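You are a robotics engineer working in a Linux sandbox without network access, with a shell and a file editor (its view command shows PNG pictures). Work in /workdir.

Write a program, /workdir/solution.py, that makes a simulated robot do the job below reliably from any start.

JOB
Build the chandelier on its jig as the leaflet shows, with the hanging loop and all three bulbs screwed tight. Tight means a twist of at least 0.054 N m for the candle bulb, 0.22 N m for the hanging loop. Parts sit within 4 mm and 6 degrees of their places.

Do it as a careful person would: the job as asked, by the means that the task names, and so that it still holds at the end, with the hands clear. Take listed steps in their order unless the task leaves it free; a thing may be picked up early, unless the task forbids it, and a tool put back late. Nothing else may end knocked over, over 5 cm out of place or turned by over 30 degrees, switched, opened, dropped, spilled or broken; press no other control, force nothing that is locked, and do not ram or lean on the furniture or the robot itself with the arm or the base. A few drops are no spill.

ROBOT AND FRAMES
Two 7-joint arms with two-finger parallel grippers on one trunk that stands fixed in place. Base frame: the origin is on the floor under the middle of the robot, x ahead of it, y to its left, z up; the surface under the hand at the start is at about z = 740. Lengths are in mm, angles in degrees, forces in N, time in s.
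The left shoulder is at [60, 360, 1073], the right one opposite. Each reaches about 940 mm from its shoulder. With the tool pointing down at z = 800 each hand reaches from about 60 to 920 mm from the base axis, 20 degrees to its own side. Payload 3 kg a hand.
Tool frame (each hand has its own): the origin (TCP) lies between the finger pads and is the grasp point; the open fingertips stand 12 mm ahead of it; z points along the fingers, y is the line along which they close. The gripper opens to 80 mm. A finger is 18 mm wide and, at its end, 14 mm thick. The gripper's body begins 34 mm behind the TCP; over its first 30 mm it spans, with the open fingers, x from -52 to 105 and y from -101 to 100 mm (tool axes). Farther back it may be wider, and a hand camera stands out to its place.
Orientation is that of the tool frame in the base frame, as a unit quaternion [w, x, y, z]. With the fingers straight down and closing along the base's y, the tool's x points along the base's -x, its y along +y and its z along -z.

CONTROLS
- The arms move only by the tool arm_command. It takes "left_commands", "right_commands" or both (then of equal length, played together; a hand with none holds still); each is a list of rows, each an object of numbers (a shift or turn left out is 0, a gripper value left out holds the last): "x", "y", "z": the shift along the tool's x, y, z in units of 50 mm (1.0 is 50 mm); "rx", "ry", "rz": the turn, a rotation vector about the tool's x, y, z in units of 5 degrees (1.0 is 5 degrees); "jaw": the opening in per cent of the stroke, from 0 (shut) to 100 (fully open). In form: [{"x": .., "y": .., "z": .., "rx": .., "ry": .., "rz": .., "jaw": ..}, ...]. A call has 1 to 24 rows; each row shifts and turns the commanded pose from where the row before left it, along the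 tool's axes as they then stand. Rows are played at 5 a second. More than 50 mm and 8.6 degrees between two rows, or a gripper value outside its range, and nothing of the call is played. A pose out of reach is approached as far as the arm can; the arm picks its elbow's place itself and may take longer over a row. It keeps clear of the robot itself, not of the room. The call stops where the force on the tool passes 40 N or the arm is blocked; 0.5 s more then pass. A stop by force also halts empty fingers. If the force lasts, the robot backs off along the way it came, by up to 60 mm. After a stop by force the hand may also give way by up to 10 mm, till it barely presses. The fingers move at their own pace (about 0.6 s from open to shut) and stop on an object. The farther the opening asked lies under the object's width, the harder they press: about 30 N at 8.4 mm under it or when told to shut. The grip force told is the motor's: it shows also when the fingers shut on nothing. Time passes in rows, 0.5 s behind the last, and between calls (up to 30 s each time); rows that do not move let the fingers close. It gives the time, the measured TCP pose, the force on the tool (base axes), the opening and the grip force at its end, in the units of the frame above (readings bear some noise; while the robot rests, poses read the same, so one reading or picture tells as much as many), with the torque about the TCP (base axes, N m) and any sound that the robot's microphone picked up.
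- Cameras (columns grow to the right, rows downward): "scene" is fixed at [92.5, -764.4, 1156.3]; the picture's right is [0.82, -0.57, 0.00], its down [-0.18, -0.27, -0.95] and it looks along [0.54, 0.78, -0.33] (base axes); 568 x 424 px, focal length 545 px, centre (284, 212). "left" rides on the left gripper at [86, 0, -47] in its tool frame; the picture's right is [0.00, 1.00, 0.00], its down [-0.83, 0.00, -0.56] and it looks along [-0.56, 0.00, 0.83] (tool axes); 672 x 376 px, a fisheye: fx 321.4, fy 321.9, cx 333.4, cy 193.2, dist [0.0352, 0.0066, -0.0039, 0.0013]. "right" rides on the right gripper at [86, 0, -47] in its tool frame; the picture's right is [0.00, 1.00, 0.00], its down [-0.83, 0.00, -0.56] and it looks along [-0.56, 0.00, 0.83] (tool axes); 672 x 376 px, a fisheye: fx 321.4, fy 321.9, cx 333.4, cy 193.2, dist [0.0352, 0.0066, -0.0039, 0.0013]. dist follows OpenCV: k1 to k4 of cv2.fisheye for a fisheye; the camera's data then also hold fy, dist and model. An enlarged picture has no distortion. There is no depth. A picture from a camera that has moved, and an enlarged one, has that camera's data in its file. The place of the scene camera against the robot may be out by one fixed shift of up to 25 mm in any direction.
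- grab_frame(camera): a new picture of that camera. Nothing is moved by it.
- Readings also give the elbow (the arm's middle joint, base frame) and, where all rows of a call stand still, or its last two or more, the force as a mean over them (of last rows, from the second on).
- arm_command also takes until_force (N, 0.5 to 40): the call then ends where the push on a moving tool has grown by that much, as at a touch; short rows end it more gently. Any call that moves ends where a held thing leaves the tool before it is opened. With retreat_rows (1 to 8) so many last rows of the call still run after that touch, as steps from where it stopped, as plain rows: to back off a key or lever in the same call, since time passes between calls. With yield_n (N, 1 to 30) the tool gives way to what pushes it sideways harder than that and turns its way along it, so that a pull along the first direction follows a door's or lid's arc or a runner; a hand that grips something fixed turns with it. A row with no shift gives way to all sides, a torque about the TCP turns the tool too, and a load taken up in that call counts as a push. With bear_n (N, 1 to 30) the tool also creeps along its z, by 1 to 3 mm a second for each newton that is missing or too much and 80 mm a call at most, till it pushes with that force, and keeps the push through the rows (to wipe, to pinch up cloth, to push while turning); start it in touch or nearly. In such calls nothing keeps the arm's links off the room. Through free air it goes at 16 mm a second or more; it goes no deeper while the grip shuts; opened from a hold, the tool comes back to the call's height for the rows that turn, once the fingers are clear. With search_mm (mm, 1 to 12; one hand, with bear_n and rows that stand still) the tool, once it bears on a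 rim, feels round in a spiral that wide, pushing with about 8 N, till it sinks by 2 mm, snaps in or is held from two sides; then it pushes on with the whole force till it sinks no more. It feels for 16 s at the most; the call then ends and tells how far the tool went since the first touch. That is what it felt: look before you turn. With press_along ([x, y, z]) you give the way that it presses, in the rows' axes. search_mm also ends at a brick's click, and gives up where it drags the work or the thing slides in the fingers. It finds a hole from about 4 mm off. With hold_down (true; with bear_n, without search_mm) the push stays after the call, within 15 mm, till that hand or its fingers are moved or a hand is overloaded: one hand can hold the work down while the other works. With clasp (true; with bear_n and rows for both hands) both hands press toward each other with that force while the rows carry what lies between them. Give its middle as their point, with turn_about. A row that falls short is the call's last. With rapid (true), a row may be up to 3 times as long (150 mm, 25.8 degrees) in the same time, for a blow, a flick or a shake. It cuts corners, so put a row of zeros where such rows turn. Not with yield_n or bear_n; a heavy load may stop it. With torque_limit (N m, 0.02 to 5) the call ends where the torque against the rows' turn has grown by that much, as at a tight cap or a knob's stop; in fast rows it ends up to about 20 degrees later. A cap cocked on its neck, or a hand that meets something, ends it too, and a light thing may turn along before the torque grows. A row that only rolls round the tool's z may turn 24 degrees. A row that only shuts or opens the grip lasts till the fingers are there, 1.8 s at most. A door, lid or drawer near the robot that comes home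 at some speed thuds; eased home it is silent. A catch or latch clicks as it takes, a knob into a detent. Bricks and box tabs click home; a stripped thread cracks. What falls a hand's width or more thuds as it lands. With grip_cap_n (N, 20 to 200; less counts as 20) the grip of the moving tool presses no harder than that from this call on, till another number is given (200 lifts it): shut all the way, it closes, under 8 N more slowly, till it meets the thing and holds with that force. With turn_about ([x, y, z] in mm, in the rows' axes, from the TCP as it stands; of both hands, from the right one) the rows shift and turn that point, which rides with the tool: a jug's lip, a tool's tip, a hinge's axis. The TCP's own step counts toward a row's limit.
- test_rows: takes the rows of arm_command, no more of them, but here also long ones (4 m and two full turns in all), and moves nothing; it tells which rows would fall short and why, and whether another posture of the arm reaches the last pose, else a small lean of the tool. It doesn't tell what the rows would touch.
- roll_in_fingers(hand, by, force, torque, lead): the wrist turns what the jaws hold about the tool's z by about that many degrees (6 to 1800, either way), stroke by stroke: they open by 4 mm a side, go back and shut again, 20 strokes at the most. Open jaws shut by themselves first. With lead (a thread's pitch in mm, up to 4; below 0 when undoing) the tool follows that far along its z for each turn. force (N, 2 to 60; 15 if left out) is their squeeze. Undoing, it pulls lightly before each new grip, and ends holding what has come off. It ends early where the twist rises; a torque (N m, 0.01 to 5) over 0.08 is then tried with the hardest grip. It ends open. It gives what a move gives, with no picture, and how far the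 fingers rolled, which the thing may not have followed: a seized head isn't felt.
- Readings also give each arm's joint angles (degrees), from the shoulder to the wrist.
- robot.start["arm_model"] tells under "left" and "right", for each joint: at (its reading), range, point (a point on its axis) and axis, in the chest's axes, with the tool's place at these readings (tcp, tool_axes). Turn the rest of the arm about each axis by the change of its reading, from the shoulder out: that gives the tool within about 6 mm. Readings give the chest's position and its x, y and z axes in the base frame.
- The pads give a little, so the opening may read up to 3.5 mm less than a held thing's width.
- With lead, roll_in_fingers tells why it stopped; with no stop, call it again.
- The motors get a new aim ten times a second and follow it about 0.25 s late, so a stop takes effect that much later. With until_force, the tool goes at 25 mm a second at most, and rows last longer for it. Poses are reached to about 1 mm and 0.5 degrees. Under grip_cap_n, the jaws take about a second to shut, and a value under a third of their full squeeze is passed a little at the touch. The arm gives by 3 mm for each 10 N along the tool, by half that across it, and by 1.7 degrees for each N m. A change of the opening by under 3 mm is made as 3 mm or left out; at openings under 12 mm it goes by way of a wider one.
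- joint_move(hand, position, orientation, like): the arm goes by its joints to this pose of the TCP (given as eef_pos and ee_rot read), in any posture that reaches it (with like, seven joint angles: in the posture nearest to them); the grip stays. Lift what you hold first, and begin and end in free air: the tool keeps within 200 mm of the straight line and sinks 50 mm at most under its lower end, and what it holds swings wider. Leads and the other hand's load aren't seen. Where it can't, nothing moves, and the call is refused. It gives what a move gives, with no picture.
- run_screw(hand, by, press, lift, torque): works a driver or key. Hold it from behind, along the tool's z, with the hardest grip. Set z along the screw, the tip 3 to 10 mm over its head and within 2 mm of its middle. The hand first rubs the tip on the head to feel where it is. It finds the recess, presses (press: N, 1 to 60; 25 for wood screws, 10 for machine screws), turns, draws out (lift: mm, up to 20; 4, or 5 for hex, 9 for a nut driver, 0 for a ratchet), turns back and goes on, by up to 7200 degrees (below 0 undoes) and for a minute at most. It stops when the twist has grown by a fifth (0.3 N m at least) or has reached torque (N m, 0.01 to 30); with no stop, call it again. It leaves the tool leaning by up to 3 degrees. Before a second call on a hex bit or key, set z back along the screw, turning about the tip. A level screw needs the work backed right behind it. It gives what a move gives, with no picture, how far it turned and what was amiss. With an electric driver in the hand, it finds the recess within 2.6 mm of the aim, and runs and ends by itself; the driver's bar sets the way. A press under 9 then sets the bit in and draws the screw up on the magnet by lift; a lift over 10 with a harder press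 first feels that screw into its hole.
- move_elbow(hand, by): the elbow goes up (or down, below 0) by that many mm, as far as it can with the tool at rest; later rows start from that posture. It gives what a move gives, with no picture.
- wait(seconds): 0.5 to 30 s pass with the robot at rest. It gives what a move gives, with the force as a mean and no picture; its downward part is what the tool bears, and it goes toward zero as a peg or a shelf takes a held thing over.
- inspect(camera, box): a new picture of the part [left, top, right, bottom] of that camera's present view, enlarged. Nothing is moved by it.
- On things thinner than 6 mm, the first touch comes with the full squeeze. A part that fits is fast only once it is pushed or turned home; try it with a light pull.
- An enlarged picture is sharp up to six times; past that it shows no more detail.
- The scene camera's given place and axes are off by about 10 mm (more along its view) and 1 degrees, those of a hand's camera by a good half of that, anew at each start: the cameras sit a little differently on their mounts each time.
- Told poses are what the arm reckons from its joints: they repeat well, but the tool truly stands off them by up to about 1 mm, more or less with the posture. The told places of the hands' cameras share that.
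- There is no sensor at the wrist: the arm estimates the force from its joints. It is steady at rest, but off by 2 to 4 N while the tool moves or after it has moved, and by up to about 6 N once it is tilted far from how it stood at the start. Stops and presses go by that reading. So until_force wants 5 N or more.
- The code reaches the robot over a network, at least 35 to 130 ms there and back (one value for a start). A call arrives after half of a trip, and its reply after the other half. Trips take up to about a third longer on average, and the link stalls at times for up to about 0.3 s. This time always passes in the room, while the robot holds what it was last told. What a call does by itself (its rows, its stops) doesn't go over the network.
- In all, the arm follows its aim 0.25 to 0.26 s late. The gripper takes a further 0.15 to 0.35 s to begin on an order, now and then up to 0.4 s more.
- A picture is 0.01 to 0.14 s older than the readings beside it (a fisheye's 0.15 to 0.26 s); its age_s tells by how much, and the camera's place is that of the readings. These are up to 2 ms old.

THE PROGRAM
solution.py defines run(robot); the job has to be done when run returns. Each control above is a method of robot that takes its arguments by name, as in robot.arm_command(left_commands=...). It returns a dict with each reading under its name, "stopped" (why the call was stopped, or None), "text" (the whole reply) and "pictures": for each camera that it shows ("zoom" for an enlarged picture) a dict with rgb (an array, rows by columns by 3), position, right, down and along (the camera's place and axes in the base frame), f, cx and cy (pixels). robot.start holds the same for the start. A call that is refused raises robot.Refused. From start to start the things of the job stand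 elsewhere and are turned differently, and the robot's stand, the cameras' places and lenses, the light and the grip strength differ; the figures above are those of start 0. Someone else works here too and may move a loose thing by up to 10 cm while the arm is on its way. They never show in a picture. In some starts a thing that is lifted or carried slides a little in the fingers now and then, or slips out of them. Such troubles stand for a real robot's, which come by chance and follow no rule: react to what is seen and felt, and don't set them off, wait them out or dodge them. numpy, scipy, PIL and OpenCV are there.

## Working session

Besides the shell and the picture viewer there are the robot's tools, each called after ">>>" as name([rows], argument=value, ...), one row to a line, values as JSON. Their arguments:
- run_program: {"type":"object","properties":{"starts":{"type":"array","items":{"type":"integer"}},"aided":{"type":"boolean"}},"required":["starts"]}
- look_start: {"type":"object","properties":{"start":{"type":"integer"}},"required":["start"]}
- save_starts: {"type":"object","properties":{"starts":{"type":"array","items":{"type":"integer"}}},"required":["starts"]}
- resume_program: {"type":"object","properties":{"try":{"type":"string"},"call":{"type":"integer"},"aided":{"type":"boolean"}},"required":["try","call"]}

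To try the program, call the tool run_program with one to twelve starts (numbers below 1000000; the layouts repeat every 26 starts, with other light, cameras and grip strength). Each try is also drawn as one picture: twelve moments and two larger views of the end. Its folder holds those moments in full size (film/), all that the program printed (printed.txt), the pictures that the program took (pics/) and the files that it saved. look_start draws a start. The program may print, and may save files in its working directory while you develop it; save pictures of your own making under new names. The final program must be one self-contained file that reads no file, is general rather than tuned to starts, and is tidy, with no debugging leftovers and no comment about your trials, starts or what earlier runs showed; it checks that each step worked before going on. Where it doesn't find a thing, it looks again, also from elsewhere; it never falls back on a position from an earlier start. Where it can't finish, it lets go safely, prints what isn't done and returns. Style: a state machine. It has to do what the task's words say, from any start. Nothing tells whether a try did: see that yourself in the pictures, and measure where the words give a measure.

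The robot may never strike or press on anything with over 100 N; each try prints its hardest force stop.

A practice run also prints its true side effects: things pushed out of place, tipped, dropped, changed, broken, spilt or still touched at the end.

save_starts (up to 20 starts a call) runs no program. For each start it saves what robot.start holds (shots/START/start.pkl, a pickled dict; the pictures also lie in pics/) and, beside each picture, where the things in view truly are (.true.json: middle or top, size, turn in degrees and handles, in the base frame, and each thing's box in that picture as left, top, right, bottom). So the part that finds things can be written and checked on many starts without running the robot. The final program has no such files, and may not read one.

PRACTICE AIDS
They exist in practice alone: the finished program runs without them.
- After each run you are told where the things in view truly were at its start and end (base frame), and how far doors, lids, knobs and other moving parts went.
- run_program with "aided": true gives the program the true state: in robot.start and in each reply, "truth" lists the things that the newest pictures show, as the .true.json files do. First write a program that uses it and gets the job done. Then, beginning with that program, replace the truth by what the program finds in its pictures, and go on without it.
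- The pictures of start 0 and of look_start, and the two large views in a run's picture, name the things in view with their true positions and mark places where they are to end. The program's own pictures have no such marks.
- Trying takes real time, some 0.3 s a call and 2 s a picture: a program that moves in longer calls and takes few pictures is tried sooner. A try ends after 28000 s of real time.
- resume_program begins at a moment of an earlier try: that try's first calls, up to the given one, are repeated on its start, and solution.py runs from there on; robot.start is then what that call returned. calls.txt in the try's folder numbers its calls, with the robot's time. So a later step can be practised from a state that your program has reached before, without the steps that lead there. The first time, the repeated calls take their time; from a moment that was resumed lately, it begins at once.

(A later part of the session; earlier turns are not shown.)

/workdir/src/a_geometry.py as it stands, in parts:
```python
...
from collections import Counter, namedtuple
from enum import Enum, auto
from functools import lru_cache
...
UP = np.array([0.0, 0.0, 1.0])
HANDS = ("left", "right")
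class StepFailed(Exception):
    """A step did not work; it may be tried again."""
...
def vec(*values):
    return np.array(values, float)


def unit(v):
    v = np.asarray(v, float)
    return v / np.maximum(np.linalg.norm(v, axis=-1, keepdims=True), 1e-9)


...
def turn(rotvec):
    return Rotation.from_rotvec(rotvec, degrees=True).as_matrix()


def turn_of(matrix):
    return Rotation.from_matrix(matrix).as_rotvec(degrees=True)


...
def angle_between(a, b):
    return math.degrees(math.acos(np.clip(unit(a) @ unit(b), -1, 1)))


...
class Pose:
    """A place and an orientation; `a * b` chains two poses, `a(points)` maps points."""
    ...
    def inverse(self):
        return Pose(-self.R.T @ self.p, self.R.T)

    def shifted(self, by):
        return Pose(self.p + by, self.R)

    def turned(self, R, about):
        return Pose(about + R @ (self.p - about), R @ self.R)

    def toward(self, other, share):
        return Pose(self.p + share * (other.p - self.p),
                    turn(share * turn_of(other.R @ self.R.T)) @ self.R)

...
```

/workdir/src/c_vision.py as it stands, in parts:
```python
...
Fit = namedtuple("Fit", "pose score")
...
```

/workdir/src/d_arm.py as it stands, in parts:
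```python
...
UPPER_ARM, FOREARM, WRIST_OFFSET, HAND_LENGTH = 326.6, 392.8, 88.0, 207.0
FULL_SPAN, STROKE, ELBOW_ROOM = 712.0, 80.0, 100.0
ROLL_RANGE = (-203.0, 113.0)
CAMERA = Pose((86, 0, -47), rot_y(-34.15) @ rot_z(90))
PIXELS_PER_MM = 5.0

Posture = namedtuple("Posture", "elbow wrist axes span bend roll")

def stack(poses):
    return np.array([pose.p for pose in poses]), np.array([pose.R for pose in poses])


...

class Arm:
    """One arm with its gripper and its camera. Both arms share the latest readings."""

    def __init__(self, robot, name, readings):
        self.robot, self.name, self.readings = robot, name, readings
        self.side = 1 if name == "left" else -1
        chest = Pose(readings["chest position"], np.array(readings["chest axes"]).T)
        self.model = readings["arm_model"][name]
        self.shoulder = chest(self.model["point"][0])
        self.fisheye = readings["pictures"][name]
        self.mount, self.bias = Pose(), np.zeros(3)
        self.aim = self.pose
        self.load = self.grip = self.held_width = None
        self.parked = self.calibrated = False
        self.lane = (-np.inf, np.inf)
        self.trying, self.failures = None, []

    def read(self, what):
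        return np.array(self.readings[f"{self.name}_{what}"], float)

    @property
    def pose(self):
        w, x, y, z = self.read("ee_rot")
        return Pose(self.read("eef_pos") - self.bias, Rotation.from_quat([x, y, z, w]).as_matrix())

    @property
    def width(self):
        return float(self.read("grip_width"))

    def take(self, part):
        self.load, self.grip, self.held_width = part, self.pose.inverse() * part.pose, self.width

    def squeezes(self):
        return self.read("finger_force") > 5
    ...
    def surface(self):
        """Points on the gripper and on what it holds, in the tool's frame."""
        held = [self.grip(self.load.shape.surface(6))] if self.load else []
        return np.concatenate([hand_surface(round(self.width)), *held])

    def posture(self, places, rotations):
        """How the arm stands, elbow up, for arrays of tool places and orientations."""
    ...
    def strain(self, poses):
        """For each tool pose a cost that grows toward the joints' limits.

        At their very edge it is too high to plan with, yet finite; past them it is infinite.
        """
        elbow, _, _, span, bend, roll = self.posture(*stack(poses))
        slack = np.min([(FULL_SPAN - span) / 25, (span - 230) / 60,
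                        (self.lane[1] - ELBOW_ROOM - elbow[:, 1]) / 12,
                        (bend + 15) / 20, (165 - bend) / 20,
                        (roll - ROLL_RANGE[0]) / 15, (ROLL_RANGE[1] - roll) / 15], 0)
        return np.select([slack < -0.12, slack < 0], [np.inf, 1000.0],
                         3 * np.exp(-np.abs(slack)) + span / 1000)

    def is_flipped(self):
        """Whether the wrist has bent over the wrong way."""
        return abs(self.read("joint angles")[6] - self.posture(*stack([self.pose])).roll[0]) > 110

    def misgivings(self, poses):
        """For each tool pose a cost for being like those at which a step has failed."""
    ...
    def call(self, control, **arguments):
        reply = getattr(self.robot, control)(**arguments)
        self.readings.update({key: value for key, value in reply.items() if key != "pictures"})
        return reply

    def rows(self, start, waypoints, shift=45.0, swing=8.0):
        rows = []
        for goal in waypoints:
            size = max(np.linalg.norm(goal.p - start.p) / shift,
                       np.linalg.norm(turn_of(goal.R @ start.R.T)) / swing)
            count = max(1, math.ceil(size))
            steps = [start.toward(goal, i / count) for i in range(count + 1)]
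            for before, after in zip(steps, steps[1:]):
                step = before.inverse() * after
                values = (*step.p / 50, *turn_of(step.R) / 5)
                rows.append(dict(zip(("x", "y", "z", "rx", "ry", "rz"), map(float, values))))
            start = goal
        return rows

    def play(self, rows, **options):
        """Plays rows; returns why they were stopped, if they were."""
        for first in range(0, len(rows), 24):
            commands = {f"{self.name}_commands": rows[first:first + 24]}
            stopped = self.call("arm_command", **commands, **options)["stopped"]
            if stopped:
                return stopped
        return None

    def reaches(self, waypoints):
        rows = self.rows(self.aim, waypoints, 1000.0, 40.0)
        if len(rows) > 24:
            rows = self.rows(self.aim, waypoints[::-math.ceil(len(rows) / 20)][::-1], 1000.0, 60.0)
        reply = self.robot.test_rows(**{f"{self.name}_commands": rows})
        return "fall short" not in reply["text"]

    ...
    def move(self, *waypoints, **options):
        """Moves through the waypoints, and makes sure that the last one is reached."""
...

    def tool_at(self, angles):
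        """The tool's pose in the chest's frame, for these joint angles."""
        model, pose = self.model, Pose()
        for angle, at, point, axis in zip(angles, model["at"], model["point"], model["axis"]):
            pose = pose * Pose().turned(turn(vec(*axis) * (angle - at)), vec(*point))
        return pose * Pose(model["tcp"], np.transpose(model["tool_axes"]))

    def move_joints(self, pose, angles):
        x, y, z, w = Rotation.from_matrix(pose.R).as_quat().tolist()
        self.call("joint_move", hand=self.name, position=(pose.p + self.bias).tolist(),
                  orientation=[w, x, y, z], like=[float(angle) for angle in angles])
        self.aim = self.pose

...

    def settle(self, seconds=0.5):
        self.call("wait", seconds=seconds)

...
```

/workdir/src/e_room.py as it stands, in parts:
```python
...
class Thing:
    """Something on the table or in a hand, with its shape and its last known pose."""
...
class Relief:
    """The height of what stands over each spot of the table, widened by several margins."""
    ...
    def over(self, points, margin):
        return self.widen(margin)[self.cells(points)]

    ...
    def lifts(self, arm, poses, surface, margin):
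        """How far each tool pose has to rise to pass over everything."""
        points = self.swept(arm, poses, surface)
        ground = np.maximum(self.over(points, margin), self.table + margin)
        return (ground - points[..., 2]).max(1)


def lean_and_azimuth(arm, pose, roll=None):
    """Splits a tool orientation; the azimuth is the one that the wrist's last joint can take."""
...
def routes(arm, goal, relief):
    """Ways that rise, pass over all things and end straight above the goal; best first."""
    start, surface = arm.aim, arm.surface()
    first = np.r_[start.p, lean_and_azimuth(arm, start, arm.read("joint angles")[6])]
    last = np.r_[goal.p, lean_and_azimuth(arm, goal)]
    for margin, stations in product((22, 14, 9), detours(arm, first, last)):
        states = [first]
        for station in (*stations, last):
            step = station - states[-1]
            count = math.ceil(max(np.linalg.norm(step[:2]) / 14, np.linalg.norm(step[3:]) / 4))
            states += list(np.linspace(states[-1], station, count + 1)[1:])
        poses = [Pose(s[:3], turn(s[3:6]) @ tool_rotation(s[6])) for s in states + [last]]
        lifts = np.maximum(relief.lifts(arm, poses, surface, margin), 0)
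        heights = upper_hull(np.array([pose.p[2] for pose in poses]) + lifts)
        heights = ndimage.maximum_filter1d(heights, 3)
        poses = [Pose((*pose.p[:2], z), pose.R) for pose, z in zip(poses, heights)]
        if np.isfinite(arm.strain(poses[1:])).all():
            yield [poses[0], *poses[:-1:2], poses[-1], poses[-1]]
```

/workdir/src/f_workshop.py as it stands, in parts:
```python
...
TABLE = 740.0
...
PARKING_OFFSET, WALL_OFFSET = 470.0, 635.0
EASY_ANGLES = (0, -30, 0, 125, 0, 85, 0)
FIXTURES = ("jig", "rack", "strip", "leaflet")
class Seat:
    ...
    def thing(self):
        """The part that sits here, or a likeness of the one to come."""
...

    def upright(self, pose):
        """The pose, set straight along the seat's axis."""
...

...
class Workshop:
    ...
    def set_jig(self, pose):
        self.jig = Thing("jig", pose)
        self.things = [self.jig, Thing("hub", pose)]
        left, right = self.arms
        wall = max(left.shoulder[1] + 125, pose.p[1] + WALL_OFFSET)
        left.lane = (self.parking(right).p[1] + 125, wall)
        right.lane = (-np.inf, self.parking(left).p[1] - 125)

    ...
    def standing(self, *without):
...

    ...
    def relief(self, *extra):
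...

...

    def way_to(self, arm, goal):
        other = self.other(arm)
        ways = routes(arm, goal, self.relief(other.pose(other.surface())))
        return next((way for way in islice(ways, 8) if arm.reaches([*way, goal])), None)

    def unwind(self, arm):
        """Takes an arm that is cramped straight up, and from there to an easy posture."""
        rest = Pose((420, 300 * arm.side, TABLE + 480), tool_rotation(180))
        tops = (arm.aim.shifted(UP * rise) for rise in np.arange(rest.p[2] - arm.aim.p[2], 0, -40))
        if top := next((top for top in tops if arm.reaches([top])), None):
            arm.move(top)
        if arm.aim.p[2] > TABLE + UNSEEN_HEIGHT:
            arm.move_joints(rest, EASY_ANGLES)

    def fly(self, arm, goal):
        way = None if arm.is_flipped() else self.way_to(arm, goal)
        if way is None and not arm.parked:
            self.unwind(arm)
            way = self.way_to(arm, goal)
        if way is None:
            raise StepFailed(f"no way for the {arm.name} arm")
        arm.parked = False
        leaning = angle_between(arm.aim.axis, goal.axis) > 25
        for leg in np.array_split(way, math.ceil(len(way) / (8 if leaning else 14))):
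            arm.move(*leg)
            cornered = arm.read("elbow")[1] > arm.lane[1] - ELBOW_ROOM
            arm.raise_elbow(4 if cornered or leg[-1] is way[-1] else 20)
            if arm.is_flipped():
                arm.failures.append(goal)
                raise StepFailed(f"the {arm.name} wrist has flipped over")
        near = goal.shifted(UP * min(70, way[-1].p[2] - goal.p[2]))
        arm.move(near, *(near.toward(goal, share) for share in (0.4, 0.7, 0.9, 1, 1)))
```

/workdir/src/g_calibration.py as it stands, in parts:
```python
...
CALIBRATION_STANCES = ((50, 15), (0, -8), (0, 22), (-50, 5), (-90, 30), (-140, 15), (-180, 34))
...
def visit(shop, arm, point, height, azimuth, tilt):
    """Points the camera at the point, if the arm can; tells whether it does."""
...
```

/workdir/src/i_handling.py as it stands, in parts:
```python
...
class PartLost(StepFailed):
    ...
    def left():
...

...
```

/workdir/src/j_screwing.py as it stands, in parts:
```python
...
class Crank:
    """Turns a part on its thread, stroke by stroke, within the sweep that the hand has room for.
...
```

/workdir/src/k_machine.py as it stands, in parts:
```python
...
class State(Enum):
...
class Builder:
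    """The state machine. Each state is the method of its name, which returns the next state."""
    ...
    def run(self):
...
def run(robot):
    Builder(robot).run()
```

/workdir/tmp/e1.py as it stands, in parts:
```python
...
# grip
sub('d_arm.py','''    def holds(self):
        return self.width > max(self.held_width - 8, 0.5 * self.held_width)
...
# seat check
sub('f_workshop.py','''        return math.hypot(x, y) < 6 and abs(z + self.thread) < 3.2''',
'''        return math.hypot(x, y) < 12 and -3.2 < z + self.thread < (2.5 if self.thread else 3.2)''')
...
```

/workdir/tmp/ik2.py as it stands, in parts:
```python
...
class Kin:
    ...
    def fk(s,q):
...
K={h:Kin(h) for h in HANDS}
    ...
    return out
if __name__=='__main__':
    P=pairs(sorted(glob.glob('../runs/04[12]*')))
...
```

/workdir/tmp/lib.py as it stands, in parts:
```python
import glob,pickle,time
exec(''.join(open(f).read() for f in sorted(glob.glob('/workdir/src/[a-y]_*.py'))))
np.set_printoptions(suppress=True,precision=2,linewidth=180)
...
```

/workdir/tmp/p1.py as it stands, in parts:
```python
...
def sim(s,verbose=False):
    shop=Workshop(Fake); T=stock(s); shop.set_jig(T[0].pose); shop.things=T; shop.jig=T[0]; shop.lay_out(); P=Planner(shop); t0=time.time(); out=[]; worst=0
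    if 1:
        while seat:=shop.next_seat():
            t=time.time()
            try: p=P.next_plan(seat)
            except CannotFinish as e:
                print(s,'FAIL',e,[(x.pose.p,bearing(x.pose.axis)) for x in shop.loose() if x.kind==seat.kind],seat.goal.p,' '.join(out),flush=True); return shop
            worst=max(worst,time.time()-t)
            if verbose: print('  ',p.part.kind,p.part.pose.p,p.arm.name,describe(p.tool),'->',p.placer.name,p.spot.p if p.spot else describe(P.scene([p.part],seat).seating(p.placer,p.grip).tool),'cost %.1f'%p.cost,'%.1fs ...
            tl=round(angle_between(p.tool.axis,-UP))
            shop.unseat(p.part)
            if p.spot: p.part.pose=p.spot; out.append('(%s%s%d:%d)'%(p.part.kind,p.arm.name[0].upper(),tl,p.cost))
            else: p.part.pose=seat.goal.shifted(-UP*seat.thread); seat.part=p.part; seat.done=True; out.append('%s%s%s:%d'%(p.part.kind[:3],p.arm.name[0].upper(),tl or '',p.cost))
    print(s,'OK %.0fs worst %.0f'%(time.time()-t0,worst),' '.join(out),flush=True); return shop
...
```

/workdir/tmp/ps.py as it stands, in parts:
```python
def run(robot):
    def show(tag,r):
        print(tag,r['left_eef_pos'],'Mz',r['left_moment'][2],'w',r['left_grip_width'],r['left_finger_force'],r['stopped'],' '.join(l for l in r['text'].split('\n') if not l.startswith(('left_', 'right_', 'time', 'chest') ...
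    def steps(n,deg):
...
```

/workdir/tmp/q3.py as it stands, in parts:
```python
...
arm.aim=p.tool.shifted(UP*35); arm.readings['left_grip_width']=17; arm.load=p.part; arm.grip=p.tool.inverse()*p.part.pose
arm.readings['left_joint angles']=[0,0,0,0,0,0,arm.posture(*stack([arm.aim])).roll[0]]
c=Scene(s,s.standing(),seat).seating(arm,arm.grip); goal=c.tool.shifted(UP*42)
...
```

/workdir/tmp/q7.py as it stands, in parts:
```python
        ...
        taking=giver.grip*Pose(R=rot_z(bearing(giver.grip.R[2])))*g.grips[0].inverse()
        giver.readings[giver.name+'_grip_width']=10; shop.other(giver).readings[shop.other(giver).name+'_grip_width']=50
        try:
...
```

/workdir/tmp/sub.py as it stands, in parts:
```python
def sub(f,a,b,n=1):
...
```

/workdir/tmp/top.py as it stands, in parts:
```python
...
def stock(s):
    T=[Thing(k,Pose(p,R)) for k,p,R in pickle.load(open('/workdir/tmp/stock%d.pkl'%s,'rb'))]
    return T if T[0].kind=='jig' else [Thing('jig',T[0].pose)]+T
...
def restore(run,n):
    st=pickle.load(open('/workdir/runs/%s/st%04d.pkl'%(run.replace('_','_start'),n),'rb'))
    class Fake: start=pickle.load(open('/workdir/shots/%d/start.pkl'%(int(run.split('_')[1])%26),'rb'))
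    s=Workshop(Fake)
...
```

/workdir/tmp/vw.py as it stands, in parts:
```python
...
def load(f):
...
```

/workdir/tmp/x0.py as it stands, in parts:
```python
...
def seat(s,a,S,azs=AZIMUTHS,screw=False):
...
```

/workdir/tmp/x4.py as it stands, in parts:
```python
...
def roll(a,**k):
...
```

```bash
cd /workdir/tmp && cat sub.py && cp -r ../src ../tmp/src_bak_0430 && python3 - <<'EOF'
from sub import sub
sub('d_arm.py','''FULL_SPAN, STROKE, ELBOW_ROOM = 712.0, 80.0, 100.0
ROLL_RANGE = (-203.0, 113.0)''','''FULL_SPAN, STROKE, ELBOW_ROOM = 712.0, 80.0, 75.0
ROLL_RANGE, MOST_SWIVEL, LONGEST_HOP = (-203.0, 113.0), 22.0, 18.0''')
sub('d_arm.py','''class Arm:
    """One arm''','''def steps_along(start, waypoints, shift=45.0, swing=8.0):
    """The poses that follow `start` on the way through the waypoints, closely enough for rows."""
    steps = []
    for goal in waypoints:
        size = max(np.linalg.norm(goal.p - start.p) / shift,
                   np.linalg.norm(turn_of(goal.R @ start.R.T)) / swing)
        count = max(1, math.ceil(size - 1e-6))
        steps += [start.toward(goal, (i + 1) / count) for i in range(count)]
        start = goal
    return steps


def hops_along(start, postures):
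    """The postures, thinned out so that each joint move is short and keeps to its way."""
    hops = [start]
    for before, angles in zip([start, *postures], postures):
        if abs(angles - hops[-1]).max() > LONGEST_HOP and before is not hops[-1]:
            hops.append(before)
    return hops[1:] + postures[-1:]


class Linkage:
    """An arm's joints. Rows move them as little as they can, which lets the elbow drift."""

    def __init__(self, model, chest):
        self.at, (self.low, self.high) = vec(*model["at"]), np.transpose(model["range"]) * 1.0
        self.low[5] = 0.0
        self.points, self.axes = chest(model["point"]), unit(model["axis"]) @ chest.R.T
        self.tool = chest * Pose(model["tcp"], np.transpose(model["tool_axes"]))
        self.wall = np.inf

    def chain(self, angles):
        """The tool's pose, and a point and the direction of each joint's axis."""
        pose, points, axes = Pose(), [], []
        turns = turn(self.axes * (angles - self.at)[:, None])
        for rotation, point, axis in zip(turns, self.points, self.axes):
            points.append(pose(point))
            axes.append(pose.R @ axis)
            pose = pose * Pose().turned(rotation, point)
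        return pose * self.tool, np.array(points), np.array(axes)

    def slack(self, angles):
        """How far the joints are from their ends, and the elbow from the wall."""
        elbow = self.chain(angles)[1][3]
        return min(*(angles - self.low), *(self.high - angles), (self.wall - elbow[1]) / 4)

    def reaching(self, angles, goal, swivel=None):
        """The angles after a short step to the goal; with `swivel`, the third joint ends there."""
        for _ in range(3):
            tool, points, axes = self.chain(angles)
            slopes = np.r_[np.cross(axes, tool.p - points).T / 1000, axes.T]
            error = np.r_[np.degrees(goal.p - tool.p) / 1000, turn_of(goal.R @ tool.R.T)]
            if swivel is not None:
                slopes, error = np.r_[slopes, np.eye(7)[2:3]], np.r_[error, swivel - angles[2]]
            angles = angles + np.linalg.lstsq(slopes, error, rcond=None)[0]
        return angles

    def leg(self, angles, steps):
        """The angles at as many of the steps as can be taken before the elbow has to be raised."""
        least, widest = min(0, self.slack(angles) - 2), max(MOST_SWIVEL, abs(angles[2]) + 10)
        postures = []
        for pose in steps:
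            angles = self.reaching(angles, pose)
            if self.slack(angles) < least or (postures and abs(angles[2]) > widest):
                break
            postures.append(angles)
        return postures

    def raising(self, angles):
        """The angles by which the elbow goes back up, as far as it may, with the tool at rest."""
        tool, least, postures = self.chain(angles)[0], min(8, self.slack(angles)), []
        for swivel in np.linspace(angles[2], 0, int(abs(angles[2]) / 2))[1:]:
            before, angles = angles, self.reaching(angles, tool, swivel)
            if self.slack(angles) < least or abs(angles - before).max() > LONGEST_HOP:
                break
            postures.append(angles)
        return postures

    def follows(self, angles, steps):
        """The angles at the end of the steps, with the elbow raised after each leg, or None."""
        while steps:
            leg = self.leg(angles, steps)
            if not leg:
                return None
            angles, steps = [*leg, *self.raising(leg[-1])][-1], steps[len(leg):]
        return angles


class Arm:
    """One arm''')
sub('d_arm.py','''        self.model = readings["arm_model"][name]
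        self.shoulder = chest(self.model["point"][0])
''','''        self.linkage = Linkage(readings["arm_model"][name], chest)
        self.shoulder = self.linkage.points[0]
''')
sub('d_arm.py','''    @property
    def width(self):''','''    @property
    def angles(self):
        return self.read("joint angles")

    @property
    def width(self):''')
sub('d_arm.py','''                        (self.lane[1] - ELBOW_ROOM - elbow[:, 1]) / 12,
                        (bend + 15) / 20, (165 - bend) / 20,''','''                        (self.linkage.wall - elbow[:, 1]) / 20,
                        (bend - 5) / 15, (165 - bend) / 20,''')
sub('d_arm.py','''    def is_flipped(self):
        """Whether the wrist has bent over the wrong way."""
        return abs(self.read("joint angles")[6] - self.posture(*stack([self.pose])).roll[0]) > 110

''','')
s=open('../src/d_arm.py').read()
a=s.index('    def rows(self, start'); b=s.index('    def play(self')
s=s[:a]+'''    def rows(self, waypoints, shift, swing):
        poses = [self.aim, *steps_along(self.aim, waypoints, shift, swing)]
        steps = [before.inverse() * after for before, after in zip(poses, poses[1:])]
        return [dict(zip(ROW_KEYS, np.r_[step.p / 50, turn_of(step.R) / 5].tolist()))
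                for step in steps]

'''+s[b:]
s=s.replace('self.rows(self.aim, waypoints','self.rows(waypoints')
a=s.index('    def tool_at(self'); b=s.index('    def settle(self')
s=s[:a]+'''    def move_joints(self, postures):
        """Goes through these joint angles, in short hops."""
        error = self.pose * self.linkage.chain(self.angles)[0].inverse()
        for angles in hops_along(self.angles, postures):
            pose = error * self.linkage.chain(angles)[0]
            x, y, z, w = Rotation.from_matrix(pose.R).as_quat().tolist()
            self.call("joint_move", hand=self.name, position=(pose.p + self.bias).tolist(),
                      orientation=[w, x, y, z], like=angles.tolist())
            self.aim = self.pose

    def follow(self, steps):
        """Takes the steps leg by leg, and raises the elbow after each leg where that is allowed."""
        while steps:
            count = len(self.linkage.leg(self.angles, steps))
            if not count:
                raise StepFailed(f"the {self.name} arm is at the end of its reach")
            self.move(*steps[:count])
            steps = steps[count:]
            with suppress(self.robot.Refused):
                self.move_joints(self.linkage.raising(self.angles))

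'''+s[b:]
s=s.replace('''PIXELS_PER_MM = 5.0
''','''PIXELS_PER_MM = 5.0
ROW_KEYS = ("x", "y", "z", "rx", "ry", "rz")
''')
open('../src/d_arm.py','w').write(s)
sub('a_geometry.py','from enum import','from contextlib import suppress\nfrom enum import')
sub('e_room.py','arm.read("joint angles")[6]','arm.angles[6]')
sub('f_workshop.py','''        right.lane = (-np.inf''','''        left.linkage.wall = wall - ELBOW_ROOM
        right.lane = (-np.inf''')
s=open('../src/f_workshop.py').read()
a=s.index('    def way_to(self')
s=s[:a]+'''    def way_to(self, arm, goal):
        """The steps of a way that the arm can follow, and that ends straight above the goal."""
        other = self.other(arm)
        for way in islice(routes(arm, goal, self.relief(other.pose(other.surface()))), 10):
            steps, descent = steps_along(arm.aim, way), steps_along(way[-1], [goal])
            angles = arm.linkage.follows(arm.angles, steps)
            if angles is not None and arm.linkage.follows(angles, descent) is not None:
                if arm.reaches([*way, goal]):
                    return steps
        return None

    def unwind(self, arm):
        """Takes an arm that is cramped straight up, and from there to an easy posture."""
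        tops = (arm.aim.shifted(UP * rise) for rise in np.arange(EASY_HEIGHT - arm.aim.p[2], 0, -40))
        steps = next((steps for top in tops if arm.reaches(steps := steps_along(arm.aim, [top]))), [])
        arm.follow(steps[:len(arm.linkage.leg(arm.angles, steps))])
        postures = list(np.linspace(arm.angles, EASY_ANGLES, 40))
        poses = [arm.linkage.chain(angles)[0] for angles in postures]
        if self.relief().lifts(arm, poses, arm.surface(), 14).max() < 0:
            arm.move_joints(postures)

    def fly(self, arm, goal):
        steps = self.way_to(arm, goal)
        if steps is None and not arm.parked:
            self.unwind(arm)
            steps = self.way_to(arm, goal)
        if steps is None:
            arm.failures.append(goal)
            raise StepFailed(f"no way for the {arm.name} arm")
        arm.parked = False
        arm.follow(steps)
        near = goal.shifted(UP * min(70, steps[-1].p[2] - goal.p[2]))
        arm.move(near, *(near.toward(goal, share) for share in (0.4, 0.7, 0.9, 1, 1)))
'''
s=s.replace('EASY_ANGLES = (0, -30, 0, 125, 0, 85, 0)','EASY_ANGLES, EASY_HEIGHT = (10, -20, 0, 130, 0, 70, 0), TABLE + 480')
open('../src/f_workshop.py','w').write(s)
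EOF
python3 lint.py | grep -v "unused local"; python3 - <<'EOF'
from ik2 import *
for h in HANDS:
  for q in ((10,-20,0,130,0,70,0),(0,-30,0,125,0,85,0),(15,-15,0,120,0,75,15)):
    T,J,P=K[h].fk(np.array(q,float)); print(h,q,T.p+UP*1073,T.axis,P[3])
EOF
```

```text
def sub(f,a,b,n=1):
    f=f if f.startswith('/') else '/workdir/src/'+f
    s=open(f).read(); assert s.count(a)>=1,(f,a); open(f,'w').write(s.replace(a,b) if n==0 else s.replace(a,b,n))
unused finish
unused give_up
unused put_aside
unused recover
unused screw
left (10, -20, 0, 130, 0, 70, 0) [ 499.71  282.44 1137.43] [ 0. -0. -1.] [ 29.88 365.34 325.17]
left (0, -30, 0, 125, 0, 85, 0) [ 451.15  359.98 1229.7 ] [ 0. -0. -1.] [-26.59 360.03 314.92]
left (15, -15, 0, 120, 0, 75, 15) [ 521.86  236.23 1172.97] [ 0. -0. -1.] [ 57.95 360.57 326.6 ]
right (10, -20, 0, 130, 0, 70, 0) [ 499.73 -282.4  1137.3 ] [-0. -0. -1.] [  29.94 -365.31  325.18]
right (0, -30, 0, 125, 0, 85, 0) [ 451.2  -359.94 1229.57] [-0. -0. -1.] [ -26.53 -360.01  314.94]
right (15, -15, 0, 120, 0, 75, 15) [ 521.9  -236.18 1172.83] [-0. -0. -1.] [  58.   -360.54  326.6 ]
```

```bash
cd /workdir/tmp && sed -i 's/EASY_ANGLES, EASY_HEIGHT = (10, -20, 0, 130, 0, 70, 0)/EASY_ANGLES, EASY_HEIGHT = (10, -30, 0, 125, 0, 85, 0)/' ../src/f_workshop.py && cp ../runs/041_start76/stock.pkl stock24.pkl && cp ../runs/041_start77/stock.pkl stock25.pkl && ls ../shots | tr '\n' ' ' && cat > fake.py <<'EOF'
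import os
os.environ['OMP_NUM_THREADS']=os.environ['OPENBLAS_NUM_THREADS']='1'
import glob,pickle,time,sys
exec(''.join(open(f).read() for f in sorted(glob.glob('/workdir/src/[a-y]_*.py'))))
np.set_printoptions(suppress=True,precision=1,linewidth=180)
def stock(s):
    T=[Thing(k,Pose(p,R)) for k,p,R in pickle.load(open('/workdir/tmp/stock%d.pkl'%s,'rb'))]
    return T if T[0].kind=='jig' else [Thing('jig',T[0].pose)]+T
class Robot:
    class Refused(Exception): pass
    def __init__(s,n):
        s.start=pickle.load(open('/workdir/shots/%d/start.pkl'%n,'rb')); st=s.start
        chest=Pose(st['chest position'],np.array(st['chest axes']).T)
        s.L={h:Linkage(st['arm_model'][h],chest) for h in HANDS}
        for L in s.L.values(): L.low[5]=-33
        s.q={h:np.array(st[h+'_joint angles']) for h in HANDS}; s.cmd={h:s.L[h].chain(s.q[h])[0] for h in HANDS}
        s.w={h:80. for h in HANDS}; s.f={h:0. for h in HANDS}; s.calls=Counter(); s.t=0; s.ext={'elbow':(-1e9,''),'q6':(-1e9,''),'q3':(-1e9,''),'link':(-1e9,''),'hop':(-1e9,'')}; s.shop=None; s.state=''; s.rel=None; s.verbose=False
        st.update(s.reply())
    def reply(s,stopped=None):
        r={'time':s.t,'stopped':stopped,'text':''}
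        for h in HANDS:
            T,P,A=s.L[h].chain(s.q[h]); x,y,z,w=Rotation.from_matrix(T.R).as_quat()
            r.update({h+'_eef_pos':T.p,h+'_ee_rot':[w,x,y,z],h+'_joint angles':s.q[h],h+'_elbow':P[3],h+'_grip_width':s.w[h],h+'_finger_force':s.f[h],h+'_moment':[0,0,0],h+'_force':[0,0,0]})
        return r
    def note(s,k,v,h):
        if v>s.ext[k][0]: s.ext[k]=(v,'%s/%s/%d'%(s.state,h[0],sum(s.calls.values())))
    def watch(s,h):
        q=s.q[h]; T,P,A=s.L[h].chain(q)
        if h=='left' and s.shop and s.shop.jig: s.note('elbow',P[3][1]-s.shop.jig.pose.p[1]-590,h)
        s.note('q6',-q[5],h); s.note('q3',abs(q[2]),h)
        if s.rel is not None:
            z=A[4]*np.sign(A[4]@(P[4]-P[3])); y=-A[5]*(1 if h=='left' else -1); F=np.array([np.cross(y,z),y,z])
            pts=Relief.LINK@F+P[4]; s.note('link',(s.rel.over(pts,2.5)-pts[:,2]).max(),h)
    def rowsim(s,h,rows,real):
        q,c,L=s.q[h],s.cmd[h],s.L[h]
        for r in rows:
            g=c*Pose(50*vec(*(r.get(k,0) for k in 'xyz')),turn(5*vec(*(r.get('r'+k,0) for k in 'xyz'))))
            if real and (np.linalg.norm(g.p-c.p)>50.01 or np.linalg.norm(turn_of(g.R@c.R.T))>8.6): raise s.Refused('row too long')
            for p in steps_along(c,[g],25,5):
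                q2=L.reaching(q,p)
                if (q2<L.low).any() or (q2>L.high).any() or abs(q2-q).max()>40:
                    if real: s.q[h]=q; s.cmd[h]=L.chain(q)[0]
                    return False
                q=q2
            c=g
            if real:
                s.q[h],s.cmd[h]=q,c; s.t+=0.2; s.watch(h)
                if 'jaw' in r: s.w[h]=r['jaw']*0.8; s.f[h]=0
        return True
    def arm_command(s,left_commands=None,right_commands=None,**k):
        h='left' if left_commands else 'right'; s.calls['cmd']+=1; s.t+=0.5
        ok=s.rowsim(h,left_commands or right_commands,True)
        if s.verbose: print(sum(s.calls.values()),h,len(left_commands or right_commands),s.cmd[h].p,s.q[h].round(),ok)
        if not ok: print('   fell short',s.state,h,s.q[h])
        return s.reply()
    def test_rows(s,left_commands=None,right_commands=None):
        s.calls['test']+=1
        ok=s.rowsim('left' if left_commands else 'right',left_commands or right_commands,False); s.calls['short']+=not ok
        return {'text':'' if ok else 'fall short'}
    def joint_move(s,hand,position,orientation,like):
        s.calls['joint']+=1; s.t+=1; L=s.L[hand]; w,x,y,z=orientation; g=Pose(position,Rotation.from_quat([x,y,z,w]).as_matrix())
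        q=L.reaching(np.array(like),g); mid=L.chain((q+s.q[hand])/2)[0]; s.note('hop',np.linalg.norm(mid.p-(g.p+s.cmd[hand].p)/2),hand)
        s.q[hand],s.cmd[hand]=q,g; s.watch(hand)
        if s.verbose: print(sum(s.calls.values()),hand,'J',g.p,q.round())
        return s.reply()
    def wait(s,seconds): s.calls['wait']+=1; return s.reply()
def shut_on(self,width):
    R=self.robot; R.w[self.name]=width-1; R.f[self.name]=30; self.readings.update(R.reply()); return True
Arm.shut_on=shut_on
Arm.frame=lambda self:None
def sight_loose(shop,arm,part): pass
def check_grip(shop,arm): arm.load.pose=arm.pose*arm.grip
def sight(shop,arm,thing,spread,search,points=None): return Fit(thing.pose,1)
def sight_offered(giver,taker): pass
def check_seated(shop,arm,seat,part): part.pose=seat.upright(Pose(seat.goal(-UP*seat.thread),part.pose.R))
Crank.is_tight=lambda s:len(s.borne)>=4
def find_jig(shop): shop.set_jig(STOCK[0].pose)
def calibrate(shop,arm):
    n=sum(visit(shop,arm,shop.jig.pose((0,0,110)),320,180+arm.side*a,t) for a,t in CALIBRATION_STANCES); OUT.append('cal%s%d'%(arm.name[0],n)); arm.calibrated=True; return [None]
_ov=overview
def overview(*a):
    f=_ov(*a); OUT.append('ov%d'%len(f)); return f
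def take_stock(shop,views,fallen,near=None):
    if not shop.seats: shop.things=STOCK; shop.jig=STOCK[0]
    return []
_unw=Workshop.unwind
def unwind(s,arm): OUT.append('[UNWIND %s %s]'%(arm.name,arm.angles.round())); _unw(s,arm)
Workshop.unwind=unwind
def _wrap(name):
    f=getattr(Builder,name)
    def g(self):
        R=self.robot; R.state=name+':'+(self.seat.kind if self.seat else '')
        if R.verbose: print('##',R.state)
        if name in('recover','give_up'): OUT.append('[%s %d %s %s: %s]'%(name,sum(R.calls.values()),self.failed and self.failed.name,self.seat and self.seat.kind,self.trouble))
        if self.shop.seats: R.rel=Relief(TABLE,[t.surface(2.5) for t in self.shop.standing(self.move.part if self.move else None)])
        r=f(self)
        if name=='plan' and r is State.FETCH:
            p=self.move; tl=round(angle_between(p.tool.axis,-UP))
            OUT.append('(%s%s%d:%d)'%(p.part.kind,p.arm.name[0].upper(),tl,p.cost) if p.spot else '%s%s%s:%d'%(p.part.kind[:3],p.arm.name[0].upper(),tl or '',p.cost))
        return r
    setattr(Builder,name,g)
for _s in State:
    if _s is not State.END: _wrap(_s.name.lower())
def sim(n,verbose=False,change=None):
    global STOCK,OUT
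    STOCK=stock(n); OUT=[]; R=Robot(n); R.verbose=verbose; t0=time.time()
    if change: change(STOCK)
    b=Builder(R); R.shop=b.shop; b.run()
    print(n,'jig',STOCK[0].pose.p[:2].round(),'%.0fs'%(time.time()-t0),'t %.0f'%R.t,dict(R.calls),' '.join('%s %.0f %s'%(k,*v) for k,v in R.ext.items()))
    print('    ',' '.join(o for o in OUT if VERB or o[0] in '[(' or o[:3]=='cal' or o[:2]=='ov'),flush=True); return b
VERB='-p' in sys.argv
if __name__=='__main__':
    for s in sys.argv[1:]:
        if s[0]!='-': sim(int(s),'-v' in sys.argv)
EOF
(python3 fake.py 21 -p > o1.txt 2>&1 &  python3 fake.py 11 -p > o2.txt 2>&1; wait); cat o1.txt o2.txt
```

```text
0 1 10 11 12 13 14 15 16 17 18 19 2 20 21 22 23 24 25 3 4 5 6 7 8 9 The chandelier is built.
21 jig [ 459. -150.] 30s t 1275 {'test': 100, 'short': 0, 'cmd': 619, 'joint': 144, 'wait': 25} elbow -22 fetch:arm/l/134 q6 -12 insert:bulb/l/650 q3 37 fetch:bulb/l/616 link -23 insert:sleeve/l/474 hop 5 fetch:shade/l/806
     calr7 ov5 call7 ov5 (loopR12:9) armR10:3 armL:2 armL:2 covR45:12 colR:3 colR10:4 looR:4 cupR20:5 cupL20:5 cupL:9 sleL:2 sleR20:4 sleL30:8 [recover 513 FETCH sleeve: no way for the left arm] sleR45:10 bulR:4 bulR24:12 (shadeR0:10) bulR:7 shaL:2 shaL10:3 shaR10:3
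The chandelier is built.
11 jig [511. -98.] 29s t 1281 {'test': 101, 'short': 0, 'cmd': 615, 'joint': 140, 'wait': 24} elbow -39 fetch:cover/l/259 q6 -7 hand_over:bulb/l/662 q3 40 fetch:cup/l/431 link -22 insert:sleeve/l/531 hop 4 fetch:sleeve/l/516
     calr7 ov5 call7 ov5 (cupR10:15) (sleeveR0:12) armL:3 armR:2 armL:2 covR45:12 colL10:4 colR:1 (sleeveR0:12) looR12:11 cupR10:4 cupR10:4 cupL20:5 sleL:2 sleR:2 sleR10:7 bulR:5 bulL12:9 bulR12:9 shaR:1 shaR:2 shaR10:3
```

```bash
cd /workdir/tmp && (python3 fake.py 0 1 2 3 4 5 6 7 8 9 10 12 > o1.txt 2>&1 &  python3 fake.py 13 14 15 16 17 18 19 20 22 23 24 25 > o2.txt 2>&1; wait); cat o1.txt o2.txt | grep -v "is built" | sed "s/'//g; s/calr7 ov5 call7 ov5//; s/{.*short/{short/" | cut -c1-330
```

```text
0 jig [560.  50.] 27s t 1224 {short: 0, cmd: 589, joint: 124, wait: 24} elbow -217 fetch:cup/l/410 q6 -9 fetch:bulb/r/611 q3 27 screw:loop/l/401 link -15 fetch:cup/l/455 hop 4 insert:cup/l/414
      (loopR0:12) (shadeR0:10)
1 jig [ 510. -100.] 28s t 1233 {short: 0, cmd: 594, joint: 141, wait: 24} elbow -36 true_up:bulb/l/765 q6 -9 hand_over:loop/l/355 q3 33 fetch:bulb/r/626 link -22 fetch:collar/r/319 hop 4 fetch:arm/r/233
      (bulbL0:19) (bulbR15:24)
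2 jig [560. -50.] 47s t 1292 {short: 0, cmd: 632, joint: 136, wait: 24} elbow -128 fetch:sleeve/l/520 q6 -6 fetch:bulb/r/669 q3 43 fetch:bulb/r/660 link -29 insert:sleeve/r/545 hop 4 fetch:hub/l/148
      (hubL0:13) (bulbL12:40) (shadeR0:11) (loopR19:26)
3 jig [660.  52.] 34s t 1265 {short: 0, cmd: 617, joint: 113, wait: 24} elbow -185 put_aside:arm/l/189 q6 -9 fetch:loop/r/337 q3 48 screw:bulb/r/661 link -5 insert:sleeve/l/487 hop 5 hand_over:bulb/r/694
      (coverR0:22) (sleeveL10:11) (bulbL27:30) (shadeR20:11)
4 jig [609.  50.] 36s t 1295 {short: 0, cmd: 623, joint: 124, wait: 24} elbow -200 fetch:cup/l/404 q6 -6 put_aside:arm/l/142 q3 50 true_up:bulb/r/763 link -20 fetch:arm/r/180 hop 4 true_up:bulb/r/764
      (loopL0:19) (sleeveR0:8) (sleeveR20:17) (bulbR12:14)
5 jig [660.   0.] 29s t 1315 {short: 0, cmd: 625, joint: 135, wait: 24} elbow -162 fetch:cup/l/393 q6 -12 put_aside:arm/r/150 q3 50 fetch:cup/r/381 link -9 insert:sleeve/r/493 hop 5 fetch:cup/r/382
      (coverR0:21) (shadeR0:6) (bulbR15:13)
6 jig [610.  -0.] 34s t 1223 {short: 2, cmd: 599, joint: 116, wait: 24} elbow -178 hand_over:bulb/l/602 q6 -20 fetch:shade/l/826 q3 42 screw:loop/l/352 link -25 insert:cup/l/375 hop 5 put_aside:arm/r/144
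      (loopR19:28) (shadeR0:7) (bulbR15:17)
7 jig [ 510. -100.] 30s t 1256 {short: 0, cmd: 610, joint: 138, wait: 24} elbow -33 fetch:column/l/285 q6 -12 fetch:bulb/r/727 q3 38 fetch:cup/l/423 link -11 fetch:loop/r/339 hop 4 fetch:cover/l/266
      (cupR20:15) (columnR10:12) (loopR12:24)
8 jig [609. 100.] 39s t 1239 {short: 0, cmd: 619, joint: 114, wait: 24} elbow -239 fetch:sleeve/l/457 q6 -8 put_aside:bulb/r/677 q3 32 screw:loop/l/386 link -19 fetch:arm/l/153 hop 5 fetch:shade/r/827
      (cupL10:9) (cupL20:22) (bulbL0:26) (shadeR0:9) (bulbR0:15)
9 jig [609. 100.] 38s t 1397 {short: 0, cmd: 660, joint: 155, wait: 24} elbow -270 fetch:bulb/l/621 q6 -15 fetch:sleeve/l/556 q3 32 screw:loop/l/468 link -6 fetch:arm/l/190 hop 5 insert:bulb/l/661
      (shadeR0:11) (cupR10:20) (loopL15:46) (bulbL12:26) (bulbR0:23) (shadeL30:13)
10 jig [710. 100.] 36s t 1361 {short: 0, cmd: 666, joint: 132, wait: 24} elbow -235 fetch:cup/l/470 q6 -6 fetch:hub/l/169 q3 43 screw:loop/l/461 link -6 insert:sleeve/l/550 hop 5 fetch:loop/r/393
      (cupL0:18) (hubL0:15) (shadeL45:26) (bulbL30:37) (loopL19:79) (shadeR0:13)
12 jig [510. -49.] 34s t 1284 {short: 0, cmd: 635, joint: 129, wait: 24} elbow -87 fetch:bulb/l/739 q6 -7 fetch:loop/l/349 q3 29 fetch:bulb/l/718 link -20 fetch:arm/r/166 hop 5 put_aside:bulb/l/730
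      (bulbR0:23) (sleeveR0:10) (loopL0:20) (shadeL30:11) (bulbL0:18)
13 jig [509.  -1.] 63s t 1269 {short: 0, cmd: 598, joint: 143, wait: 24} elbow -143 fetch:sleeve/l/420 q6 -13 hand_over:bulb/l/706 q3 44 fetch:bulb/l/572 link -24 insert:sleeve/r/447 hop 4 fetch:sleeve/r/432
      (bulbL30:25) (bulbR40:22)
14 jig [560. -50.] 27s t 1237 {short: 0, cmd: 594, joint: 125, wait: 24} elbow -102 fetch:cover/l/224 q6 -6 fetch:bulb/r/594 q3 41 fetch:cup/l/370 link -22 fetch:arm/l/134 hop 4 fetch:shade/r/822
      (cupL20:13) (bulbR25:12)
15 jig [659. -49.] 41s t 1319 {short: 0, cmd: 637, joint: 131, wait: 24} elbow -137 fetch:sleeve/l/501 q6 -13 put_aside:arm/r/167 q3 42 screw:loop/r/426 link -5 insert:sleeve/r/527 hop 6 fetch:bulb/r/667
      (cupL20:18) (bulbR0:20) (shadeR0:15) (sleeveR20:16) (bulbL15:22)
16 jig [660. -50.] 47s t 1501 {short: 0, cmd: 722, joint: 153, wait: 27} elbow -115 fetch:cup/l/608 q6 -8 fetch:hub/r/243 q3 45 fetch:cup/l/521 link -5 insert:sleeve/r/652 hop 9 insert:cup/r/540
      (shadeR10:13) (hubR0:11) (cupR10:19) (bulbR0:20) (sleeveL0:18) (shadeR45:23) (loopR0:20) [UNWIND right [ 31.  28.   0. 129.  -0.  24.  21.]] [recover 541 INSERT cup: no way for the right arm] [UNWIND right [ 10. -30.  -0. 125.  -0.  85.  -0.]] [recover 543 INSERT cup: no way for the right arm] [UNWIND right [ 10. -30.   0.
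17 jig [561.  -1.] 31s t 1231 {short: 0, cmd: 606, joint: 119, wait: 24} elbow -146 fetch:column/l/268 q6 -10 hand_over:loop/r/333 q3 36 screw:bulb/l/598 link -25 insert:cup/l/406 hop 4 put_aside:arm/r/167
      (coverL10:22) (bulbR12:30) (bulbR0:11)
18 jig [611. -50.] 35s t 1291 {short: 0, cmd: 611, joint: 135, wait: 24} elbow -103 fetch:shade/l/837 q6 -7 fetch:bulb/r/633 q3 43 screw:loop/l/410 link -21 insert:cup/l/429 hop 5 fetch:arm/r/182
      (loopR0:11) (bulbL24:29) (shadeR0:12)
19 jig [560.  50.] 37s t 1282 {short: 0, cmd: 611, joint: 138, wait: 24} elbow -220 fetch:cover/l/228 q6 -12 fetch:loop/r/317 q3 28 fetch:cup/l/385 link -25 insert:cup/r/412 hop 4 insert:cup/r/404
      (cupR10:14) (shadeR10:8) (bulbR15:23)
20 jig [561.   2.] 29s t 1317 {short: 0, cmd: 626, joint: 143, wait: 24} elbow -146 fetch:bulb/l/723 q6 -13 fetch:bulb/r/736 q3 36 fetch:cup/l/395 link -18 put_aside:arm/r/156 hop 5 fetch:sleeve/r/538
      (bulbR15:13) (sleeveR0:10) (shadeR0:9) (bulbL0:13)
22 jig [561. 101.] 29s t 1287 {short: 0, cmd: 621, joint: 127, wait: 24} elbow -255 fetch:cup/l/442 q6 -5 insert:cover/r/293 q3 51 fetch:cup/r/429 link -17 fetch:arm/r/177 hop 5 fetch:cover/r/285
      (cupR0:8) (bulbR0:16) (shadeR10:13) (shadeR0:12)
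23 jig [610.  -0.] 36s t 1329 {short: 0, cmd: 655, joint: 130, wait: 24} elbow -165 fetch:sleeve/l/553 q6 -12 hand_over:bulb/l/660 q3 42 screw:loop/l/434 link -22 fetch:shade/l/864 hop 4 fetch:sleeve/r/506
      (cupR0:13) (sleeveR20:15) (sleeveR20:15) (shadeL0:12) (loopR0:23) (shadeR0:6)
24 jig [611. -99.] 28s t 1270 {short: 0, cmd: 606, joint: 148, wait: 25} elbow -55 fetch:cup/l/465 q6 -17 hand_over:loop/l/360 q3 32 screw:loop/r/411 link -18 fetch:arm/l/164 hop 4 insert:cup/r/424
      (cupR10:11) (shadeL20:13) [UNWIND left [  30.   16.    5.  138.  116.   39. -171.]] [recover 679 INSERT bulb: no way for the left arm]
25 jig [560. -49.] 25s t 1216 {short: 0, cmd: 587, joint: 124, wait: 24} elbow -97 hand_over:loop/l/343 q6 -16 fetch:collar/r/311 q3 39 fetch:cup/l/394 link -28 insert:sleeve/r/501 hop 5 insert:cup/r/414
      (sleeveR0:11) (shadeR0:11)
```

```bash
cd /workdir/tmp && cat > fk2.py <<'EOF'
import fake,sys
from fake import *
_w=Workshop.way_to
def way_to(s,arm,goal):
    r=_w(s,arm,goal)
    if r is None:
        print('NOWAY',arm.robot.state,arm.name,arm.aim.p,arm.angles.round(),'goal',goal.p,lean_and_azimuth(arm,goal).round(),'from',lean_and_azimuth(arm,arm.aim,arm.angles[6]).round(),'bend/roll/span',[np.round(x) for x in arm.posture(*stack([goal]))[3:]],arm.strain([goal]))
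        other=s.other(arm); n=0
        for way in islice(routes(arm,goal,s.relief(other.pose(other.surface()))),10):
            n+=1; L=arm.linkage; a=arm.angles; steps=steps_along(arm.aim,[*way,goal]); N=len(steps)
            while steps:
                leg=L.leg(a,steps)
                if not leg: break
                a,steps=[*leg,*L.raising(leg[-1])][-1],steps[len(leg):]
            if n<5: print('   route',n,'left',len(steps),'of',N,a.round(),(L.reaching(a,steps[0]).round(),steps[0].p,L.chain(a)[1][3]) if steps else arm.reaches([*way,goal]))
        print('   routes',n)
    return r
Workshop.way_to=way_to
for n in sys.argv[1:]: sim(int(n))
EOF
(python3 fk2.py 16 > o1.txt 2>&1 &  python3 fk2.py 21 24 > o2.txt 2>&1; wait); cat o1.txt o2.txt | cut -c1-700
```

```text
NOWAY insert:cup right [520.5 -82.  789.9] [ 31.  28.   0. 129.  -0.  24.  21.] goal [817.2 -38.4 909.5] [  0.   0.   0. 200.] from [ -0.  -0.   0. 190.] bend/roll/span [array([736.]), array([81.]), array([3.])] [inf]
   routes 0
NOWAY insert:cup right [ 445.2 -291.9 1229.6] [ 10. -30.  -0. 125.  -0.  85.  -0.] goal [817.2 -38.4 909.5] [  0.   0.   0. 200.] from [  0.   0.   0. 190.] bend/roll/span [array([736.]), array([81.]), array([3.])] [inf]
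   routes 0
NOWAY insert:cup right [ 445.2 -291.9 1229.6] [ 10. -30.  -0. 125.  -0.  85.  -0.] goal [806.8 -23.5 909.5] [  0.   0.   0. 230.] from [  0.   0.   0. 190.] bend/roll/span [array([732.]), array([81.]), array([-26.])] [inf]
   routes 0
NOWAY insert:cup right [ 445.2 -291.9 1229.6] [ 10. -30.   0. 125.   0.  85.   0.] goal [806.8 -23.5 909.5] [  0.   0.   0. 230.] from [  0.   0.   0. 190.] bend/roll/span [array([732.]), array([81.]), array([-26.])] [inf]
   routes 0
NOWAY insert:cup right [ 445.2 -291.9 1229.6] [ 10. -30.   0. 125.   0.  85.   0.] goal [814.6 -67.9 909.5] [ -0.  -0.   0. 150.] from [  0.   0.   0. 190.] bend/roll/span [array([722.]), array([81.]), array([51.])] [inf]
   routes 0
NOWAY insert:cup right [ 445.2 -291.9 1229.6] [ 10. -30.  -0. 125.   0.  85.   0.] goal [814.6 -67.9 909.5] [ -0.  -0.   0. 150.] from [  0.   0.   0. 190.] bend/roll/span [array([722.]), array([81.]), array([51.])] [inf]
   routes 0
The chandelier is built.
16 jig [660. -50.] 51s t 1501 {'test': 118, 'short': 0, 'cmd': 722, 'joint': 153, 'wait': 27} elbow -115 fetch:cup/l/608 q6 -8 fetch:hub/r/243 q3 45 fetch:cup/l/521 link -5 insert:sleeve/r/652 hop 9 insert:cup/r/540
     calr7 ov5 call7 ov5 (shadeR10:13) (hubR0:11) (cupR10:19) (bulbR0:20) (sleeveL0:18) (shadeR45:23) (loopR0:20) [UNWIND right [ 31.  28.   0. 129.  -0.  24.  21.]] [recover 541 INSERT cup: no way for the right arm] [UNWIND right [ 10. -30.  -0. 125.  -0.  85.  -0.]] [recover 543 INSERT cup: no way for the right arm] [UNWIND right [ 10. -30.   0. 125.   0.  85.   0.]] [recover 545 INSERT cup: no way for the right arm] (bulbR19:35)
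NOWAY fetch:sleeve left [ 400.   319.9 1080. ] [  8. -38.  -1. 153.  -1.  65.   8.] goal [343.9 -19.5 823.1] [ -10.  -28.    0. -200.] from [  0.   0.   0. 180.] bend/roll/span [array([336.]), array([20.]), array([-214.])] [inf]
   routes 0
The chandelier is built.
21 jig [ 459. -150.] 30s t 1275 {'test': 100, 'short': 0, 'cmd': 619, 'joint': 144, 'wait': 25} elbow -22 fetch:arm/l/134 q6 -12 insert:bulb/l/650 q3 37 fetch:bulb/l/616 link -23 insert:sleeve/l/474 hop 5 fetch:shade/l/806
     calr7 ov5 call7 ov5 (loopR12:9) [recover 513 FETCH sleeve: no way for the left arm] (shadeR0:10)
NOWAY insert:bulb left [456.9   8.1 865.1] [  30.   16.    5.  138.  116.   39. -171.] goal [ 556.4 -219.   936.5] [  9.   5.   0. 120.] from [-55. -10.   0.  82.] bend/roll/span [array([716.]), array([89.]), array([-10.])] [inf]
   routes 0
NOWAY insert:bulb left [ 445.   292.2 1229.5] [ 10. -30.  -0. 125.  -0.  85.  -0.] goal [ 556.4 -219.   936.5] [  9.   5.   0. 120.] from [ -0.   0.   0. 170.] bend/roll/span [array([716.]), array([89.]), array([-10.])] [inf]
   routes 0
The chandelier is built.
24 jig [611. -99.] 28s t 1270 {'test': 105, 'short': 0, 'cmd': 606, 'joint': 148, 'wait': 25} elbow -55 fetch:cup/l/465 q6 -17 hand_over:loop/l/360 q3 32 screw:loop/r/411 link -18 fetch:arm/l/164 hop 4 insert:cup/r/424
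     calr7 ov5 call7 ov5 (cupR10:11) (shadeL20:13) [UNWIND left [  30.   16.    5.  138.  116.   39. -171.]] [recover 679 INSERT bulb: no way for the left arm]
```

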